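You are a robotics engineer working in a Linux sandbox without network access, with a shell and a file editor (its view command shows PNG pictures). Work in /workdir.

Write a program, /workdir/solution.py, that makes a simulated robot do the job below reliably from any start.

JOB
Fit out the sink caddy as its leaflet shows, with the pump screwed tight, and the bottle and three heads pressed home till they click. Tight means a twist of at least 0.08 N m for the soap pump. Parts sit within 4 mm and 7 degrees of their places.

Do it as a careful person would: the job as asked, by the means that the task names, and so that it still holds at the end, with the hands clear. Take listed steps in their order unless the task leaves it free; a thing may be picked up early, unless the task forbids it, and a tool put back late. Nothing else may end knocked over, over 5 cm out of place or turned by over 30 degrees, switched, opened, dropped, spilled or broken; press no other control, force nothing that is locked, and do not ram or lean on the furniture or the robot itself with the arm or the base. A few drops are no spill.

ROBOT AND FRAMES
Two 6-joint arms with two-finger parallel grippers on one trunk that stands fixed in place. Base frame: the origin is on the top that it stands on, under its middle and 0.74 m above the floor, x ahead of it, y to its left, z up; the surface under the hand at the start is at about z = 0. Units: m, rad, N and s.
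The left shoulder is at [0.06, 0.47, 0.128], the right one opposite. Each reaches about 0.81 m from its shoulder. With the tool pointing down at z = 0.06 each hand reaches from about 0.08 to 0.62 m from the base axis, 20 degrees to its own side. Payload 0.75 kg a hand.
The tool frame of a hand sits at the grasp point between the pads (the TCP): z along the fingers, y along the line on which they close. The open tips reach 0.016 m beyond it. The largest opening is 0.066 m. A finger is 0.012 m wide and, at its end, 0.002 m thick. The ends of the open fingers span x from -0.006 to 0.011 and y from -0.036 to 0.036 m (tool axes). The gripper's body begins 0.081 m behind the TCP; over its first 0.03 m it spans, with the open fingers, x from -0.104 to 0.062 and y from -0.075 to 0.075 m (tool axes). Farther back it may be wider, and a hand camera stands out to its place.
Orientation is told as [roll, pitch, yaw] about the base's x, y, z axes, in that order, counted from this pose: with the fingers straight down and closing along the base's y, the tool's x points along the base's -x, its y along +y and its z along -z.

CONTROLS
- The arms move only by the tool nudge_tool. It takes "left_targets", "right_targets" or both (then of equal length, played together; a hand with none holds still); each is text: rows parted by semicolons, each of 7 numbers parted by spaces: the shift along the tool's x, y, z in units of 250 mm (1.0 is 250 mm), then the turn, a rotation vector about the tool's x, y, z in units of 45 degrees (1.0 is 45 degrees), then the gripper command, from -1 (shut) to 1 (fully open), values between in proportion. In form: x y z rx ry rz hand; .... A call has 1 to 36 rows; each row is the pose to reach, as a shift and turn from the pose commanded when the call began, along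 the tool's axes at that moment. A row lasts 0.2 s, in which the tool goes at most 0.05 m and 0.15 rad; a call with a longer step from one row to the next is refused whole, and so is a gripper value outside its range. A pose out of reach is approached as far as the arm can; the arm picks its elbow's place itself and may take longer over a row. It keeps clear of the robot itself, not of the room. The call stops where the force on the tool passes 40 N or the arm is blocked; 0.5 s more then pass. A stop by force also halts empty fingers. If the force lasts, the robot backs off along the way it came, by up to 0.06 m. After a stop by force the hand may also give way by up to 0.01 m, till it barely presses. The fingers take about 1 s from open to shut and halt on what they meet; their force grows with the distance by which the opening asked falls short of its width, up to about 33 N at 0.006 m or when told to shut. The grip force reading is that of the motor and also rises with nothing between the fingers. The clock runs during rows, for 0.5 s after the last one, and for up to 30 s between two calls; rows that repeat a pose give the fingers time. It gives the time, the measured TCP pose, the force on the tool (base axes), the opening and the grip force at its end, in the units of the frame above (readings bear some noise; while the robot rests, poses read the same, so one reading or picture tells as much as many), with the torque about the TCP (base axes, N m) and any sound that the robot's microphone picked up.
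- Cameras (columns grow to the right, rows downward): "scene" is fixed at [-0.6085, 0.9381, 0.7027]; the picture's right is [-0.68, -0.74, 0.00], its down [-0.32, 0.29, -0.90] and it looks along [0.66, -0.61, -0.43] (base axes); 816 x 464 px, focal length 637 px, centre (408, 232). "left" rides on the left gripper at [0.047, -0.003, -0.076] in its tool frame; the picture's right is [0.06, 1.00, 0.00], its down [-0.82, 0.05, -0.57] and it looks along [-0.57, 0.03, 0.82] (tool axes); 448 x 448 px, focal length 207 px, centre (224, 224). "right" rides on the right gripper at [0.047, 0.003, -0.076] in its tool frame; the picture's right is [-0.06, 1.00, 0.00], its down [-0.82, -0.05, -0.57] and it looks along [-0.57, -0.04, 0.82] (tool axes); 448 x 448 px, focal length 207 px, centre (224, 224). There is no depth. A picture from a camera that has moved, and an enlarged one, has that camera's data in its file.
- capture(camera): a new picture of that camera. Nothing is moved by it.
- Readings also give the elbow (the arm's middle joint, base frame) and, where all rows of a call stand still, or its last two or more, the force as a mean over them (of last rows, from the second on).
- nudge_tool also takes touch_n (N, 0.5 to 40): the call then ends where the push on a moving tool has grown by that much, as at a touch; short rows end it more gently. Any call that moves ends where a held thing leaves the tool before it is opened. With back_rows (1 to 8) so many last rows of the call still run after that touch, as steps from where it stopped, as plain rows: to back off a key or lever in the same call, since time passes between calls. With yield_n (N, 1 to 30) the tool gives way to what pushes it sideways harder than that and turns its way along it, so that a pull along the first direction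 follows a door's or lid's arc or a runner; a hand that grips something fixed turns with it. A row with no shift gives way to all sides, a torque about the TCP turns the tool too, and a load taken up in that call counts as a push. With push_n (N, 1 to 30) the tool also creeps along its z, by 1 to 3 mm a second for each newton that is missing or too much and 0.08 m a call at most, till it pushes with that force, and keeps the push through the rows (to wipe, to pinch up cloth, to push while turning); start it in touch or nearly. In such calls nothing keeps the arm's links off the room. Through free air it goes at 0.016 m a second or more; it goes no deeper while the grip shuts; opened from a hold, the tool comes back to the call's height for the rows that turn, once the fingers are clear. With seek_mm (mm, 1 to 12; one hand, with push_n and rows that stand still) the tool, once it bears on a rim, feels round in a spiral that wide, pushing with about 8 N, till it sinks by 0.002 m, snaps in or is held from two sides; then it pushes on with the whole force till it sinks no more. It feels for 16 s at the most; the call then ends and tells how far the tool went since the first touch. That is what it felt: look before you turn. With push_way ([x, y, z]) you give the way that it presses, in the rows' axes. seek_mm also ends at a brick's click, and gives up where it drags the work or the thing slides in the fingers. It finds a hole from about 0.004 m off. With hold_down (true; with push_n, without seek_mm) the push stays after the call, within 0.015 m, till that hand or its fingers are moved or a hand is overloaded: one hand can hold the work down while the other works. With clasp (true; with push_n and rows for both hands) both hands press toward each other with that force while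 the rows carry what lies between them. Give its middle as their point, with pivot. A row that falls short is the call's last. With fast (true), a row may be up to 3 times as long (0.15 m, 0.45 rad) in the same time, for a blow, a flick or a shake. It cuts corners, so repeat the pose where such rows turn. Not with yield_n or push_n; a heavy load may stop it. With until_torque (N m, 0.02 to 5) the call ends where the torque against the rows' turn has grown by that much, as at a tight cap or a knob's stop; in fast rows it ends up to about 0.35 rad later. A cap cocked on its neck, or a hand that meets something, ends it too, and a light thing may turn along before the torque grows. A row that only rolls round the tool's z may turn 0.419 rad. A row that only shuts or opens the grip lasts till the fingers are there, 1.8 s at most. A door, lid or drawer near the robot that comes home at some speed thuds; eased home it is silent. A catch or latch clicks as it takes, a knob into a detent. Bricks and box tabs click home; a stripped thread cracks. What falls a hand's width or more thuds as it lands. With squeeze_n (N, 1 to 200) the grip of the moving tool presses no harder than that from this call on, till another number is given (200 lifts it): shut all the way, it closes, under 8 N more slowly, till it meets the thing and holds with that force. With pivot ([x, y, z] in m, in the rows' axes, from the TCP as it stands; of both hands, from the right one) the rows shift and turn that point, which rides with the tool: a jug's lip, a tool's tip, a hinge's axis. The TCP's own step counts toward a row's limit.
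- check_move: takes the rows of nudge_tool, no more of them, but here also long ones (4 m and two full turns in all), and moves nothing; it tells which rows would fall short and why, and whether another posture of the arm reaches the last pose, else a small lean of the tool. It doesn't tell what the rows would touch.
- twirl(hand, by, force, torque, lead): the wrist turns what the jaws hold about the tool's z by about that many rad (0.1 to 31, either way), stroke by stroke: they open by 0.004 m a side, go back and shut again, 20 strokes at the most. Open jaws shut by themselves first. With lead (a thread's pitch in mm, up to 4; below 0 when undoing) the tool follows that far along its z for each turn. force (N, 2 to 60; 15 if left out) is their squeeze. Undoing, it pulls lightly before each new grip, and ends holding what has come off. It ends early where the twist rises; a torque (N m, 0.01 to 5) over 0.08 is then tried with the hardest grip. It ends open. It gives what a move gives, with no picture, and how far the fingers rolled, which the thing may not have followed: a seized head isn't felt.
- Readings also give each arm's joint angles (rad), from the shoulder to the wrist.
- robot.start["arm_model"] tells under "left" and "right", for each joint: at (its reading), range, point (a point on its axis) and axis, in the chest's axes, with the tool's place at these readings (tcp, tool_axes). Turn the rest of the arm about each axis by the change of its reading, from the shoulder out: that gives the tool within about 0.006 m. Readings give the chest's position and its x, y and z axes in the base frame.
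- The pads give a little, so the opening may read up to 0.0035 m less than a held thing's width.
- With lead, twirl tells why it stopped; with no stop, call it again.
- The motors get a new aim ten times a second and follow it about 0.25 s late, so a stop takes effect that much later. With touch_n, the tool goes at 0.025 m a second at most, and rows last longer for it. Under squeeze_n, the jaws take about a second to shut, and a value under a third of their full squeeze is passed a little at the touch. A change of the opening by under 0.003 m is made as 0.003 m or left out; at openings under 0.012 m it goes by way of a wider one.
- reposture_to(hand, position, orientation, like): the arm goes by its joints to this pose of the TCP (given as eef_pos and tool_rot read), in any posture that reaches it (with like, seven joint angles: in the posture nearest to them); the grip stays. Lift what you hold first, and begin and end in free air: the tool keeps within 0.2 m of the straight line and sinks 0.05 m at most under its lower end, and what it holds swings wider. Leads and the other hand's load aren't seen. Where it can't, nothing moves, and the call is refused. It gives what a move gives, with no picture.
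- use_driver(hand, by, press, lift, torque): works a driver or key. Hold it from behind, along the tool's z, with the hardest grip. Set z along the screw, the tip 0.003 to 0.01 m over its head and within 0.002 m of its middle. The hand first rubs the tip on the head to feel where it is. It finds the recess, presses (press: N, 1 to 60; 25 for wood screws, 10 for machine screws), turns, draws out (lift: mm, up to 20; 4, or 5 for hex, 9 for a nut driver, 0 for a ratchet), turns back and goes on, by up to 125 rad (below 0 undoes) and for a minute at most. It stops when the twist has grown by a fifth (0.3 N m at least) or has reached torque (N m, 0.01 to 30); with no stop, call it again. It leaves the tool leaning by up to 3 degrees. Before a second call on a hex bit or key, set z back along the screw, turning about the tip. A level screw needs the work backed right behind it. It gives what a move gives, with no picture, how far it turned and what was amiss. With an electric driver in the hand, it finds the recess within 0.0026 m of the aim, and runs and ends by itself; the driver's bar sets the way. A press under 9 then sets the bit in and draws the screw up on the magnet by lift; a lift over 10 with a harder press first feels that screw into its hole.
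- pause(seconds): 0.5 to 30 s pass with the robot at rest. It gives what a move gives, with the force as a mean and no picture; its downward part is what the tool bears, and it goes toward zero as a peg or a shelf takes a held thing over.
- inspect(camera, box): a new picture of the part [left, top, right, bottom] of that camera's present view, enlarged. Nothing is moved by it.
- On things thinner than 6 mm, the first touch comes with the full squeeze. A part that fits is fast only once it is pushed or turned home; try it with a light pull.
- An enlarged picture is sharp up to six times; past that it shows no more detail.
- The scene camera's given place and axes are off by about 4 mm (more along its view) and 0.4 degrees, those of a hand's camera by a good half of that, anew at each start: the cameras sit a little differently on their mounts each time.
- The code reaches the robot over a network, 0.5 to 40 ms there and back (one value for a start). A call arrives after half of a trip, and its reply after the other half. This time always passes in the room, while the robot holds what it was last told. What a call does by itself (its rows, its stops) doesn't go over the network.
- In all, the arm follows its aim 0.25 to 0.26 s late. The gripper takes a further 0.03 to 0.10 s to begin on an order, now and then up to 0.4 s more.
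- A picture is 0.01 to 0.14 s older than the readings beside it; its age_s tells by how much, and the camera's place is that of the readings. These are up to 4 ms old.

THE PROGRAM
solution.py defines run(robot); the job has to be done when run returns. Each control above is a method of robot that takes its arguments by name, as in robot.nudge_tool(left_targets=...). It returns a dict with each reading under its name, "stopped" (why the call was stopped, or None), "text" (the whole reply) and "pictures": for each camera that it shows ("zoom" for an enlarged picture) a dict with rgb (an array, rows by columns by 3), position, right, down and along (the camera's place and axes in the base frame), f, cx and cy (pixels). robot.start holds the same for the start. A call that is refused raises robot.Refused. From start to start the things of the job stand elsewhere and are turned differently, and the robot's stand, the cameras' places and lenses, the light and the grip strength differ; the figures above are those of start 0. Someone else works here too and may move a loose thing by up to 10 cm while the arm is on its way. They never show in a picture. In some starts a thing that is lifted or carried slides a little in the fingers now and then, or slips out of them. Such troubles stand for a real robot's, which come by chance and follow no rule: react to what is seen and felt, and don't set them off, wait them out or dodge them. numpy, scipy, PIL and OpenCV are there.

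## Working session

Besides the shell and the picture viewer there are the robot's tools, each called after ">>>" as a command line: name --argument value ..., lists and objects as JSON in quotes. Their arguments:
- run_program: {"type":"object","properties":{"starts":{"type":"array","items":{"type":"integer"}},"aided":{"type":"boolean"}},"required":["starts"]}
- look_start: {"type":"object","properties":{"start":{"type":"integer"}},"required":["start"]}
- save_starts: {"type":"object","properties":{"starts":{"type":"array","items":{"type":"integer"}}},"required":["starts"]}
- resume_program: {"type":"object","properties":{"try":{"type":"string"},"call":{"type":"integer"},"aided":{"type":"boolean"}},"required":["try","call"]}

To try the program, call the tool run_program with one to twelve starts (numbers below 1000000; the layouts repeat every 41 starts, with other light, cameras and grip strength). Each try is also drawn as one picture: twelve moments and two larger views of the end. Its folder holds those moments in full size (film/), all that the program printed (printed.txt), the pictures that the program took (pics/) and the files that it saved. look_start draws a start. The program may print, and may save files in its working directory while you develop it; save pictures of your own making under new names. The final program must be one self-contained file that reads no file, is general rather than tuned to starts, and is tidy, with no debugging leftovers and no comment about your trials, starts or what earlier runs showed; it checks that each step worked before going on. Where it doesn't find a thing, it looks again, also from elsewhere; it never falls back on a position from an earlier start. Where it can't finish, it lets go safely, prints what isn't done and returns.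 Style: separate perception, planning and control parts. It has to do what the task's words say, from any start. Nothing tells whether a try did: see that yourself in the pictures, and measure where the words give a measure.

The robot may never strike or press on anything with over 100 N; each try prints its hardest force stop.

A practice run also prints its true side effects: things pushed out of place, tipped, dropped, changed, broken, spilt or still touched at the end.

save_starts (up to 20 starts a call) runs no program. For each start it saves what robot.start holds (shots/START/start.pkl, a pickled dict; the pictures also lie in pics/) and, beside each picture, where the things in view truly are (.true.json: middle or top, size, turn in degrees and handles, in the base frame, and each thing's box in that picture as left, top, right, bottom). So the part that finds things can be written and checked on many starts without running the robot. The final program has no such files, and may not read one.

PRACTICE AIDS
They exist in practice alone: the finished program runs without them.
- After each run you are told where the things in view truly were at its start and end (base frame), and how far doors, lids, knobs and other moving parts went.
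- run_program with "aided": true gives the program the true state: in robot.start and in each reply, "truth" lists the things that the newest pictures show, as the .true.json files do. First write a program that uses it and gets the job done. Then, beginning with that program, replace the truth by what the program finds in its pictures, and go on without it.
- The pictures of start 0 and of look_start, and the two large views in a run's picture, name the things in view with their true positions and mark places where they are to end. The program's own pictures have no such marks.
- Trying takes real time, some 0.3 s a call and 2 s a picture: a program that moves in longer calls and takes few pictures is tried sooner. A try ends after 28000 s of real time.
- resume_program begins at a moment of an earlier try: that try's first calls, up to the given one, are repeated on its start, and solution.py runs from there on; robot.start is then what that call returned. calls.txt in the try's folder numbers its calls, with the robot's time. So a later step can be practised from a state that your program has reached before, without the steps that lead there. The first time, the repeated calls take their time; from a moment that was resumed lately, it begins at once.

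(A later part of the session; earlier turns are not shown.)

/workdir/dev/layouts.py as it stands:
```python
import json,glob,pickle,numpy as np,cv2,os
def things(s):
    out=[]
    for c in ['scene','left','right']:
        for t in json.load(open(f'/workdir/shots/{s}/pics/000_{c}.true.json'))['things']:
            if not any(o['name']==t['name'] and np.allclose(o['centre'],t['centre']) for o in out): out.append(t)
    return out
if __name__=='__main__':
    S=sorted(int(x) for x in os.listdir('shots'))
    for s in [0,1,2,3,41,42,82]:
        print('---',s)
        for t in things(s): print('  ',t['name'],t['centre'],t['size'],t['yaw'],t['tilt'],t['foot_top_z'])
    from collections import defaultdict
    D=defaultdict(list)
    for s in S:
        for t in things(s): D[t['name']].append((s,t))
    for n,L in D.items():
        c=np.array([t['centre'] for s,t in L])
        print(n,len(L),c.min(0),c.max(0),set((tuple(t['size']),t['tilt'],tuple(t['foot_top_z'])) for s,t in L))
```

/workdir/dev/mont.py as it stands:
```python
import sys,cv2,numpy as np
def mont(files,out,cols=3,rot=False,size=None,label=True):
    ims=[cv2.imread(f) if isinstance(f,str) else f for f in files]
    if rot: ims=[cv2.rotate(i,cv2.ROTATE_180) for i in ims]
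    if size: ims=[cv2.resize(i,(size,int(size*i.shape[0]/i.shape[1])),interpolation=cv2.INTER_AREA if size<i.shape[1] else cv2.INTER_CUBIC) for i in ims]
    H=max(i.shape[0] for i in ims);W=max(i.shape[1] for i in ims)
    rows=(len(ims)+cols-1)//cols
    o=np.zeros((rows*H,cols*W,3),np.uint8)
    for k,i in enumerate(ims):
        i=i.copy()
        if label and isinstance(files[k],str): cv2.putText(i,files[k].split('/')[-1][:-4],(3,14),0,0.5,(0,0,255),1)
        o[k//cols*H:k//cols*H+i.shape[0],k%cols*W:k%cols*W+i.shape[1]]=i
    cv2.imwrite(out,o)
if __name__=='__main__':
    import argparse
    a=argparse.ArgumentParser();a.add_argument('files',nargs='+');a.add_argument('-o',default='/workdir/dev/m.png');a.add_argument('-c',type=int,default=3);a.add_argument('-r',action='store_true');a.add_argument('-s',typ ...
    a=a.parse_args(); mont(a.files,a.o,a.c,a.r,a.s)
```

View /workdir/dev/m.png

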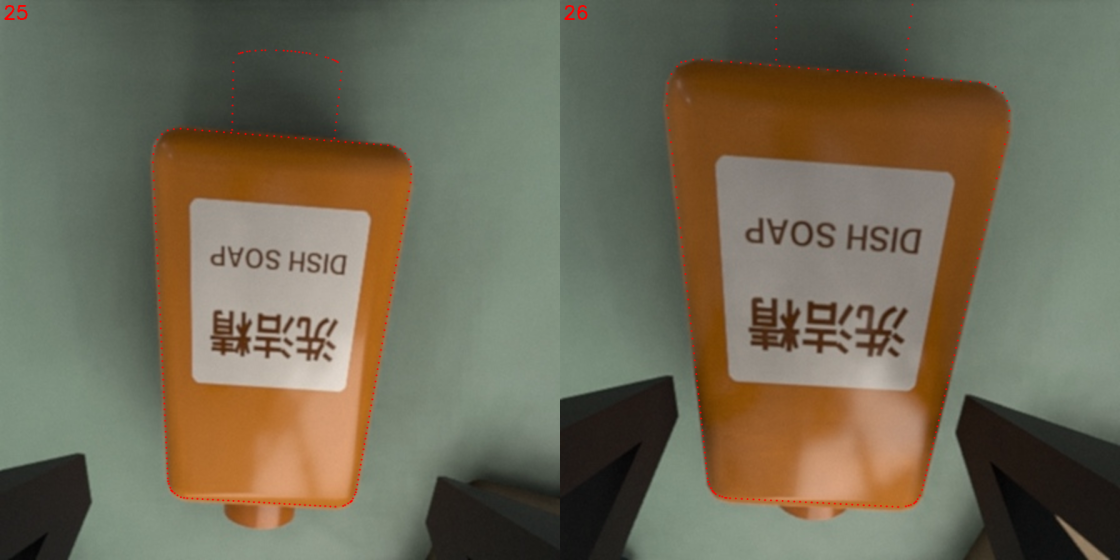

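```bash
cd /workdir && cat dev/off.py dev/cp.py dev/devtools.py | head -220; ls runs/076_start228 | head -50; ls dev
```

```text
import sys; sys.path.insert(0,'/workdir/dev')
from sol import *
from mont import mont
from layouts import things
class Fake:
    Refused=Exception
    def __init__(s,start): s.start=start
def load(run,name='st'):
    st,rec,start,X=pickle.load(open(f'{run}/{name}.pkl','rb')); rig=Rig(Fake(start)); out=[]
    for s,e in X['errors'].items(): rig.hands[s].arm.set_errors(e)
    for cam,j,g,vs in st:
        S=Station(cam,j,g); rig.locate(S)
        out.append((S,[View(S,dict(rgb=r,f=f,cx=c[0]+.5,cy=c[1]+.5)) for r,f,c in vs]))
    X['rec']=rec; return rig,out,X
def truth(run): return things(int(run.rstrip('/').split('start')[1])%41)
def bgr(v): return v.rgb[...,::-1].copy()
def shot(run,n):
    D=pickle.load(open(f'/workdir/runs/{run}/see/{int(n):03d}.pkl','rb')); K=kit(); V=[]
    for j,f,c,T,R in D['views']:
        S=Station('x',{},{},T,Solids(R[0].astype(float),*R[1:])); V.append(View(S,dict(rgb=cv2.imdecode(j,1),f=f,cx=c[0]+.5,cy=c[1]+.5)))
    D['views']=V; D['thing']=K[D['name']]; D['blockers']=[Solids.joined([K[n].shape.solids.placed(T,.0007) for n,T in D['others'].items()])]; return D
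from off import *
import sol
sol.LOG=lambda *a: print(*a)
def job(run,n):
    S=pickle.load(open(f'/workdir/runs/{run}/cp_{n}.pkl','rb')); J=Job(Fake(S['start'])); load_state(J,S); return J


# ---- dev only ----
import pickle, time, os, sys, glob, json
np.set_printoptions(suppress=True, precision=2, linewidth=200)


class Log:
    def __init__(s, robot):
        s.robot = robot; s.start = robot.start; s.Refused = robot.Refused; s.n = 0; s.log = []; s.keep('start', {}, robot.start, 0)

    def keep(s, name, kw, r, dt):
        r = dict(r); r['pictures'] = {c: {k: v for k, v in p.items() if k != 'rgb'} for c, p in r.get('pictures', {}).items()}
        s.log.append((s.n, name, kw, r, dt))

    def __getattr__(s, name):
        def f(**kw):
            t = time.time(); r = getattr(s.robot, name)(**kw); s.n += 1; s.keep(name, kw, r, time.time() - t); return r
        return f

    def save(s):
        pickle.dump(s.log, open('log.pkl', 'wb'))


def overlay(view, items, scale=2, blockers=(), robot=False, crop=None):
    im = cv2.resize(view.rgb[..., ::-1], None, fx=scale, fy=scale, interpolation=cv2.INTER_CUBIC)
    for k, (shape, T) in enumerate(items):
        pts = apply(T, shape.outline(T, view.eye, max(1 * MM, 5 / scale * view.pixel_size(T[:3, 3])))[0])
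        if not len(pts): continue
        seen = view.shows(pts, blockers) if not robot else np.ones(len(pts), bool)
        for u, s in zip(view.project(pts)[0], seen):
            if view.holds(u, 0): cv2.circle(im, tuple(((u + .5) * scale * 16 - 8).astype(int)), 14, (0, 0, 255) if s else (255, 128, 0), -1, cv2.LINE_AA, 4)
    return im


REC = []; KEPT = []


def dump(rig, groups, name='st.pkl', **extra):
    st = [(v[0].station.camera, v[0].station.joints, v[0].station.gaps, [(w.rgb, w.focal, w.centre) for w in v]) for v in groups]
    pickle.dump((st, REC, rig.robot.start, dict(errors={s: h.arm.errors for s, h in rig.hands.items()}, **extra)), open(name, 'wb'))


def true_poses(TT, colours=None):
    """poses of the kit from a truth list (dev only)"""
    P = {}; pads = 0; divs = 0
    for t in TT:
        n = t['name']; c = np.array(t['centre']); Y = spin(2, t['yaw'] * DEG)
        name = {'sink caddy': 'caddy', 'packing block': 'block', 'caddy leaflet': 'leaflet', 'dish soap bottle': 'bottle', 'soap pump': 'pump', 'pump head': 'pump head', 'dish brush handle': 'dish handle', 'cup brush handle': 'cup handle', 'dish brush head': 'dish head', 'cup brush head': 'cup head'}.get(n)
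        if n == 'washing-up pad': name = ('blue', 'yellow', 'red')[pads] + ' pad'; pads += 1
        if n == 'caddy divider': name = ('first', 'second')[divs] + ' divider'; divs += 1
        K = KINDS[name.split()[-1] if name.endswith(('pad', 'divider')) else name]
        R = Y @ (spin(2, TRUE_TURN.get(name.split()[-1] if 'pad' in name else name, 0) * DEG) @ (lying(0) if t['tilt'] > 45 else np.eye(4)))
        R[:3, 3] = c - apply(R, K.shape.centre); P[name] = R
    return P


TRUE_TURN = {'pump': 180, 'bottle': 0, 'cup head': 180}


SHOTS = [0]


def LOG(*a):
    with open('log.txt', 'a') as f: print(*a, file=f)


def SHOW(name, guess, views, ex):
    SHOTS[0] += 1; d = twist_between(guess.first, guess.frame)
    LOG('  [%d] %s sup %.2f seen %.0f moved %s mm %s deg' % (SHOTS[0], name, guess.support, guess.seen * 1e3, (d[:3] * 1e3).round(1), (d[3:] / DEG).round(1)))
    os.makedirs('see', exist_ok=True); W = ex.world; flat = lambda S: (S.planes.astype('f4'), S.sizes, S.centres, S.radii)
    thing = next(t for t in W.things.values() if name.startswith(t.name) and not name.startswith(t.name + " head"))
    pickle.dump(dict(name=thing.name, scale=np.ptp(guess.shape.points, axis=0) / np.ptp(thing.shape.points, axis=0), first=guess.first @ shift(*-guess.pivot), pose=guess.pose, prior=guess.prior, pivot=guess.pivot,
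                     views=[(cv2.imencode('.jpg', v.rgb, [1, 97])[1], v.focal, v.centre, v.station.pose, flat(v.station.robot)) for v in views],
                     others={t.name: t.pose for t in W.present(thing)}, tools=[h.tool for h in ex.hands]), open('see/%03d.pkl' % SHOTS[0], 'wb'))


def SNAP(ex, hand, tag):
    SHOTS[0] += 1; os.makedirs('see', exist_ok=True); LOG('  [%d] snap %s' % (SHOTS[0], tag))
    p = apply(hand.tool, 0.03 * UP) + 0.07 * np.vstack([np.eye(3), -np.eye(3)])
    cv2.imwrite('see/%03d.jpg' % SHOTS[0], np.vstack([cv2.resize(ex.rig.close_up(ex.rig.station('scene'), p).rgb[..., ::-1], (788, 448)), np.pad(ex.rig.picture(ex.rig.station(hand.side)).rgb[..., ::-1], ((0, 0), (0, 340), (0, 0)))]))


class Counted:
    def __init__(s, robot, n=0, start=None):
        s.robot = robot; s.start = start or robot.start; s.Refused = robot.Refused; s.n = n; s.sounds = []; s.truths = []; s.last = robot.start; s.keys = set(s.start) | {'text', 'stopped', 'left_mean force', 'right_mean force'}

    def __getattr__(s, name):
        def f(**kw):
            s.n += 1; r = getattr(s.robot, name)(**kw)
            if 'left_eef_pos' in r: s.last = r
            new = {k: v for k, v in r.items() if k not in s.keys and not any(w in k for w in ('truth', 'times;', 'allow a turn', 'taken', 'so far'))}
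            if 'heard' in r: s.sounds.append(r['heard'])
            if r.get('truth'): s.truth = r['truth']; s.truths.append((s.n, r['truth']))
            if r['stopped'] or new: LOG('   call', s.n, name, r['stopped'], new)
            return r
        return f


def checkpoint(ex, tag):
    R = ex.rig.robot; W = ex.world
    S = dict(n=R.n, clicks=(ex.rig.clicks, ex.rig.pops, ex.unheard), start=R.start, edges=tuple(W.edges), surveys=ex.surveys, things={n: (t.pose, t.rider_of and t.rider_of.name, t.packed, t.fitted, t.fast) for n, t in W.things.items()},
             hands={h.side: (h.arm.errors, h.q, h.gap, h.aim, h.opening, h.adrift, h.load and (h.load.part.name, (h.load.hold.tool, h.load.hold.width), h.load.pose, h.load.gap)) for h in ex.hands})
    pickle.dump(S, open('cp_%d.pkl' % R.n, 'wb')); LOG('CHECKPOINT', tag, R.n, 't', R.last['t'], 'cpu %.0f' % time.process_time())


def restore(robot, cls):
    """dev/resume.txt holds the checkpoint file to go on from"""
    if robot.start['t'] < 1: return cls(Counted(robot)), False
    S = pickle.load(open('/workdir/' + open('/workdir/dev/resume.txt').read().strip(), 'rb')); ex = cls(Counted(robot, S['n'], S['start'])); load_state(ex, S); return ex, True


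def load_state(ex, S):
    W = ex.world; W.edges = Edges(*S['edges']) if len(S['edges']) == 4 else Edges(-0.07, 0.68, *S['edges']); ex.surveys = S.get('surveys', 1)
    for n, (T, r, *more) in S['things'].items():
        t = W.things[n]; t.sought = True; t.pose = T; t.rider_of = r and W.things[r]
        if more: t.packed, t.fitted, t.fast = (more + [False])[:3]
        else: t.fitted = bool(t.parent) and t.rider_of is t.parent
    for h in ex.hands:
        e, h.q, h.gap, h.aim, h.opening, h.adrift, l = S['hands'][h.side]; h.arm.set_errors(e)
        h.load = l and Load(W.things[l[0]], next((k for k in W.things[l[0]].kind.holds if np.allclose(k.tool, l[1][0])), Hold(*l[1])), l[2], l[3])
    ex.rig.clicks, ex.rig.pops, ex.unheard = S.get("clicks", (S.get("latches", 0), 0, 0)); ex.remap()


def MOVE(hand, reply):
    with open('moves.pkl', 'ab') as f: pickle.dump((hand.side, hand.aim, hand.q, hand.arm.droop(hand.q), hand.arm.jacobian(hand.q).T @ np.r_[hand.force, reply[hand.side + '_wrist_torque']], hand.force, bool(hand.load)), f)


def run(robot):
    cv2.setNumThreads(1); job, resumed = restore(robot, Job)
    if resumed: job.prepare = lambda: None
    job.work()
    print(*job.rig.robot.sounds)
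    checkpoint(job, 'end')
    job.rig.robot.capture(camera='scene'); pickle.dump(job.rig.robot.truths, open('truths.pkl', 'wb'))
    LOG('END', job.rig.robot.n, job.rig.robot.last['t'], 'cpu %.0f' % time.process_time())
calls.txt
cp_1003.pkl
cp_1038.pkl
cp_1053.pkl
cp_1082.pkl
cp_1102.pkl
cp_1129.pkl
cp_1166.pkl
cp_1187.pkl
cp_1218.pkl
cp_1267.pkl
cp_1285.pkl
cp_1312.pkl
cp_1361.pkl
cp_1444.pkl
cp_180.pkl
cp_195.pkl
cp_224.pkl
cp_239.pkl
cp_273.pkl
cp_289.pkl
cp_369.pkl
cp_381.pkl
cp_419.pkl
cp_493.pkl
cp_636.pkl
cp_648.pkl
cp_670.pkl
cp_706.pkl
cp_720.pkl
cp_753.pkl
cp_847.pkl
cp_861.pkl
cp_893.pkl
cp_911.pkl
cp_941.pkl
cp_956.pkl
cp_988.pkl
film
film.png
log.txt
more2.pkl
more5.pkl
moves.pkl
pics
printed.txt
see
solution.py
st1.pkl
st3.pkl
__pycache__
base0.py
build.py
chain.py
cp.py
devtools.py
drops.py
e_lean.py
e_look.py
e_rim.py
e_tidy.py
ev.py
geo0.py
hunt.py
ins.py
layouts.py
leaf.py
lg.sh
lint.py
m.png
meas.py
mont.py
mv.py
off.py
plan.py
plan0.png
plan1.png
planall.sh
rescue.py
resume.txt
see.py
sol.py
src
src_ctx10
src_ctx11
src_ctx12
src_ctx13
src_ctx7
src_ctx9
st0.pkl
st4.pkl
st9.pkl
sub.py
t1.py
t10.py
t11.py
t12.py
t13.py
t14.py
t15.py
t16.py
t17.py
t2.py
t20.py
t21.py
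t22.py
t23.py
t24.py
t25.py
t3.py
t30.py
t31.py
t32.py
t33.py
t34.py
t35.py
t36.py
t37.py
t38.py
t39.py
t4.py
t40.py
t41.py
t42.py
t43.py
t5.py
t50.py
t51.py
t52.py
t53.py
t6.py
t60.py
t61.py
t62.py
t63.py
t64.py
t65.py
t66.py
t67.py
t68.py
t69.py
t7.py
t70.py
t71.py
t8.py
x1.py
x10.py
x11.py
x12.py
x13.py
x2.py
x3.py
x4.py
x5.py
x6.py
x7.py
x8.py
x9.py
```

```bash
cd /workdir && cat dev/src/80_explore.py; grep -n "TOWER\|BOTTLE\b" dev/src/*.py; sed -n 1,49p dev/src/10_shapes.py
```

```text
# ======================================================================================
# Control: moving about and looking
# ======================================================================================

class Explorer:
    """Moves the arms through free space and keeps the model of the table up to date."""

    def __init__(self, robot):
        self.rig, self.world = Rig(robot), World()
        self.hands = list(self.rig.hands.values())
        self.surveys = 0
        self.remap()

    def carrier(self):
        return next((hand for hand in self.hands if hand.load), None)

    def loads(self, *without):
        return [hand.load.part.shape.solids.placed(hand.tool @ hand.load.pose, 0.7 * MM)
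                for hand in self.hands if hand.load and hand.load.part not in without]

    def blockers(self, *without):
        return self.world.solids(*without) + self.loads(*without)

    def terrain_with(self, *layouts):
        """The terrain of the layouts (thing: pose or None) taken together."""
        placed = [(POLE, np.eye(4))] + [(FOOT_GUARD, hand.arm.base) for hand in self.hands]
        placed += [(thing.shape, T) for layout in layouts for thing, T in layout.items() if T is not None]
        return Terrain(placed, self.world.edges)

    def remap(self):
        self.terrain = self.terrain_with(self.world.layout())

    def space(self, hand):
        other = self.rig.other(hand)
        load = hand.load and (hand.load.part.shape, hand.load.pose)
        return Space(hand.arm, self.terrain, arm_balls(other.arm, other.q), max(hand.gap, 0), load)

    def go(self, hand, q):
        if hand.adrift:
            self.rig.set_aim(hand, hand.q - hand.arm.droop(hand.q)[0])
        if travel(q - hand.q) > 0.03:
            self.rig.follow(hand, self.space(hand).path(hand.q, q))

    def go_to(self, hand, T):
        self.go(hand, hand.arm.reach(T[None])[0])

    def reached(self, hand, q):
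        """Like go, for a posture that can be done without."""
        try:
            self.go(hand, q)
        except Trouble:
            LOG("   not reached:", sys.exc_info()[1])  #DEV
            return False
        return True

    def rise(self):
        for hand in self.hands:
            self.rig.set_aim(hand, lifted(hand.q, 0.03))
            self.rig.follow(hand, densely([hand.q, lifted(hand.q, 0.25)], 0.02))
        for hand in self.hands:
            self.go(hand, PARKED)

    def station(self, hand):
        """The hand's camera as it stands; what the hands hold counts as part of the robot."""
        station = self.rig.station(hand.side)
        station.robot = Solids.joined([station.robot, *self.loads()])
        return station

    def survey(self, hand, variant):
        """Overviews of this arm's half of the table: per station a plain and two enlarged ones."""
        sign = 1 if hand.side == "left" else -1
        found = []
        for x, y in ((0.1, 0.42), (0.31, 0.42), (0.52, 0.42), (0.52, 0.14), (0.31, 0.14), (0.1, 0.14)):
            point = np.array([x + 0.05 * np.sin(2 * variant), sign * (y - 0.045 * (variant % 3)), 0.02])
            q, cameras = viewpoints(self.space(hand), point, (0.36, 0.42), np.array([0, 12, 24, 34]) * DEG)
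            cost = 0.15 * travel(q - hand.q) + angle_between(cameras[:, :3, 3] - point, UP) \
                + 2 * np.abs(cameras[:, variant % 2, 0])
            if len(q) and self.reached(hand, q[np.argmin(cost)]):
                station = self.station(hand)
                found.append([self.rig.picture(station, box) for box in (None, (0, 0, 236, 236), (212, 0, 448, 236))])
        self.go(hand, PARKED)
        return found

    def study_caddy(self, hand, caddy, sightings, taken):
        """Views the caddy in widely different postures; returns its pose after calibrating."""
        arms = {h.side: h.arm for h in self.hands}
        top = apply(caddy, RIM * UP)
        q, cameras = viewpoints(self.space(hand), top, (0.22, 0.32, 0.44), np.array([0, 20, 38, 50]) * DEG)
        worth = (0.6 + 0.4 * np.abs(cameras[:, :3, 0] @ caddy[:3, 0])) / length(cameras[:, :3, 3] - top) ** 0.3
        chosen = [q[np.argmax(worth)]]
        while len(chosen) < 11:
            chosen.append(q[np.argmax(travel(q[:, None] - chosen).min(1) * worth)])
        while chosen:
            index = np.argmin(travel(np.array(chosen) - hand.q)) if len(chosen) < 11 else 0
            if not self.reached(hand, chosen.pop(index)):
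                continue
            station = self.rig.station(hand.side)
            known = sum(s.side == hand.side for s in sightings) >= 2
            outline = apply(caddy, CADDY.points * [1.1, 1.3, 1])
            views = [self.rig.close_up(station, outline) if known else self.rig.picture(station)]
            KEPT.append(views)  #DEV
            taken.append(views)
            sighting = locate_on_caddy(views, caddy, known)
            if sighting:
                sightings.append(sighting)
                caddy = calibrate(arms, sightings, caddy)[0]
        self.go(hand, PARKED)
        return caddy

    def overviews(self):
        """Overviews of the whole table, from other viewpoints each time."""
        self.surveys += 1
        return [views for hand in self.hands for views in self.survey(hand, self.surveys - 1)]

    def close_looks(self):
        """Views of each half of the caddy from two sides: per station a plain and an enlarged one."""
        found, eyes = [], {}
        for hand in self.hands:
            for x in (-0.06, 0.06):
                half = self.world.caddy.pose @ shift(x)
                waist = apply(half, ring(0.07, 0.07, 0.036, count=12))
                outline = apply(half, np.vstack([ring(z, 0.1, 0.06, count=12) for z in (0.02, 0.18)]))
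                with suppress(Trouble):
                    blockers = Solids.joined([POLE.solids, *self.blockers()])
                    self.go(hand, best_view(self.space(hand), hand.q, waist, blockers, eyes.get(x)))
                    station = self.station(hand)
                    found.append([self.rig.picture(station), self.rig.close_up(station, outline)])
                    eyes[x] = station.pose[:3, 3]
            self.go(hand, PARKED)
        return found

    def get_bearings(self):
        """Finds the caddy and calibrates both arms. Returns the overviews."""
        for _ in range(4):
            overviews = self.overviews()
            caddy = find_caddy(overviews)
            if caddy is None:
                continue
            sightings, taken = [], list(overviews)
            for hand in self.hands:
                caddy = self.study_caddy(hand, caddy, sightings, taken)
            for reaches in ([5, 3, 2, 1.5], [2.5, 1.5, 1.2]):
                for views in taken:
                    self.rig.locate(views[0].station)
                sightings = [s for s in (sight_caddy(views, caddy, np.array(reaches) * MM) for views in taken) if s]
                caddy, misses = calibrate({h.side: h.arm for h in self.hands}, sightings, caddy)
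            LOG("calibration", [sum(s.side == side for s in sightings) for side in SIDES], misses.round(1))  #DEV
            if all(sum(s.side == side and miss < 7 for s, miss in zip(sightings, misses)) >= 8 for side in SIDES):
                for views in overviews:
                    self.rig.locate(views[0].station)
                self.world.caddy.pose = caddy
                return overviews
            for hand in self.hands:
                hand.arm.set_errors(np.zeros(18))
        raise Trouble("the caddy was not found")

    def take_stock(self, overviews):
        """Updates the model from these overviews, and from further ones if something is missing."""
        held = [hand.load.part for hand in self.hands if hand.load]
        missing = self.world.take_stock(overviews, held, False)
        dump(self.rig, overviews, "st%d.pkl" % self.surveys, caddy=self.world.caddy.pose)  #DEV
        self.remap()
        if missing:
            more = self.overviews() + self.close_looks()
            dump(self.rig, overviews + more, "more%d.pkl" % self.surveys, caddy=self.world.caddy.pose)  #DEV
            self.world.take_stock(overviews + more, held, True)
            self.remap()
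dev/src/10_shapes.py:31:TOWER = Shape(BLOCK.pieces[1:], BLOCK.marks)
dev/src/10_shapes.py:35:BOTTLE = Shape([rounded(0, 81.8, 26.8, 26.8, 5, 5), loft((81.8, 11.9), (96, 11.9))], [ring(96, 9)])
dev/src/15_parts.py:86:    "block": Kind(BLOCK, telltale=TOWER),
dev/src/15_parts.py:93:    "bottle": Kind(BOTTLE, 4, (STANDING, lying(26.8)),


# ======================================================================================
# The things of the job and the robot's own shape. A part's z is up when it is fitted.
# ======================================================================================

RIM, FLOOR, OPEN = 42 * MM, 10, 66 * MM
Edges = namedtuple("Edges", "near far right left")
SMALLEST_TABLE = Edges(-0.055, 0.63, -0.56, 0.56)
BOTTLE_X, SLOT_X, PAD_X, HOLE_X = -113, (-39.5, -4.5), (-57, -22, 13), (62, 118)


def pad_well():
    """The rim of the pads' well with the notches for the dividers."""
    line = ring(42, 50, 30, 3, count=16) + [-22, 0, 0]
    notches = np.array([[x + dx, y, 42] for x in SLOT_X[::-1]
                        for dx, y in ((2.3, 30), (2.3, 35), (-2.3, 35), (-2.3, 30))])
    return np.vstack([line[:4], notches, line[4:12], notches[::-1] * [1, -1, 1], line[12:]])


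def handle(top):
    return Shape([loft((0, 9.8), (2.2, 12.85), (40.4, 12.85), (56, 8.4)), loft((56, 8.4), (top - 24, 8.4)),
                  loft((top - 24, 8.4), (top - 12, 10.95)), loft((top - 12, 5.4), (top - 3, 5.4), (top, 3.5))])


CADDY = Shape([loft((0, 150, 44, 12), (42, 150, 44, 12))],
              [ring(42, 27.5, 27.5, 3, count=16) + [BOTTLE_X, 0, 0], pad_well()]
              + [ring(42, 13.5) + [x, 0, 0] for x in HOLE_X])
BLOCK = Shape([loft((0, 75, 44, 6), (24, 75, 44, 6)), loft((24, 20), (68, 20), at=shift(50))],
              [ring(68, 4.5) + [50, 0, 0]])
TOWER = Shape(BLOCK.pieces[1:], BLOCK.marks)
LEAFLET = Shape([corners(*[(x, y, z) for x in (-210, 210) for y, z in ((-96, 2), (-93, 0), (49, 265), (52, 263))]),
                 box((-210, 210), (-93, 96), (0, 2))])
DIVIDER = Shape([rounded(0, 56, 1.9, 34.4, 1.5, 1.5)])
BOTTLE = Shape([rounded(0, 81.8, 26.8, 26.8, 5, 5), loft((81.8, 11.9), (96, 11.9))], [ring(96, 9)])
PUMP = Shape([loft((0, 1), (3, 3), (62, 3)), loft((62, 17), (82, 17)), loft((82, 8), (92, 8)),
              loft((92, 4.6), (101, 4.6), (104, 2.5))])
PUMP_HEAD = Shape([loft((0, 12.9), (20.7, 12.9)), rounded(12, 19.5, 15, 4.9, 1.2, 1.2, at=shift(24.8))])
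DISH_HANDLE, CUP_HANDLE = handle(107), handle(127)
DISH_HEAD = Shape([loft((0, 15.1), (20.6, 15.1)), loft((20.6, 20.7), (25.6, 20.7)),
                   loft((25.6, 18.2), (42.1, 20.4), (42.7, 20.24), (43.14, 19.8), (43.3, 19.2))], bristles=26 * MM)
CUP_HEAD = Shape([loft((0, 15), (17, 15)), loft((17, 17), (20.5, 20), (54, 20), (60, 14))])
PAD = Shape([rounded(-12.4, 12.4, 42.3, 27.6, 6.5, 6, at=shift(z=42.5) @ spin(1, np.pi / 2))])

FINGER = Shape([corners((-6, 0, 16.5), (6, 0, 16.5), (-6, 2, 16.5), (6, 2, 16.5), *[
    (x, y, z) for x, z in ((-25, -54), (27, -48), (-19, -70), (19, -70)) for y in (8, 26)])])
PALM = Shape([box((-19, 19), (-75, 75), (-95, -70)), box((-35, 25), (-20, 20), (-135, -95)),
              box((-30, 25), (-36, 36), (-200, -135)), box((38, 63), (-12, 12), (-91, -67)),
              box((-112, -35), (-23, 23), (-138, -95))])
```

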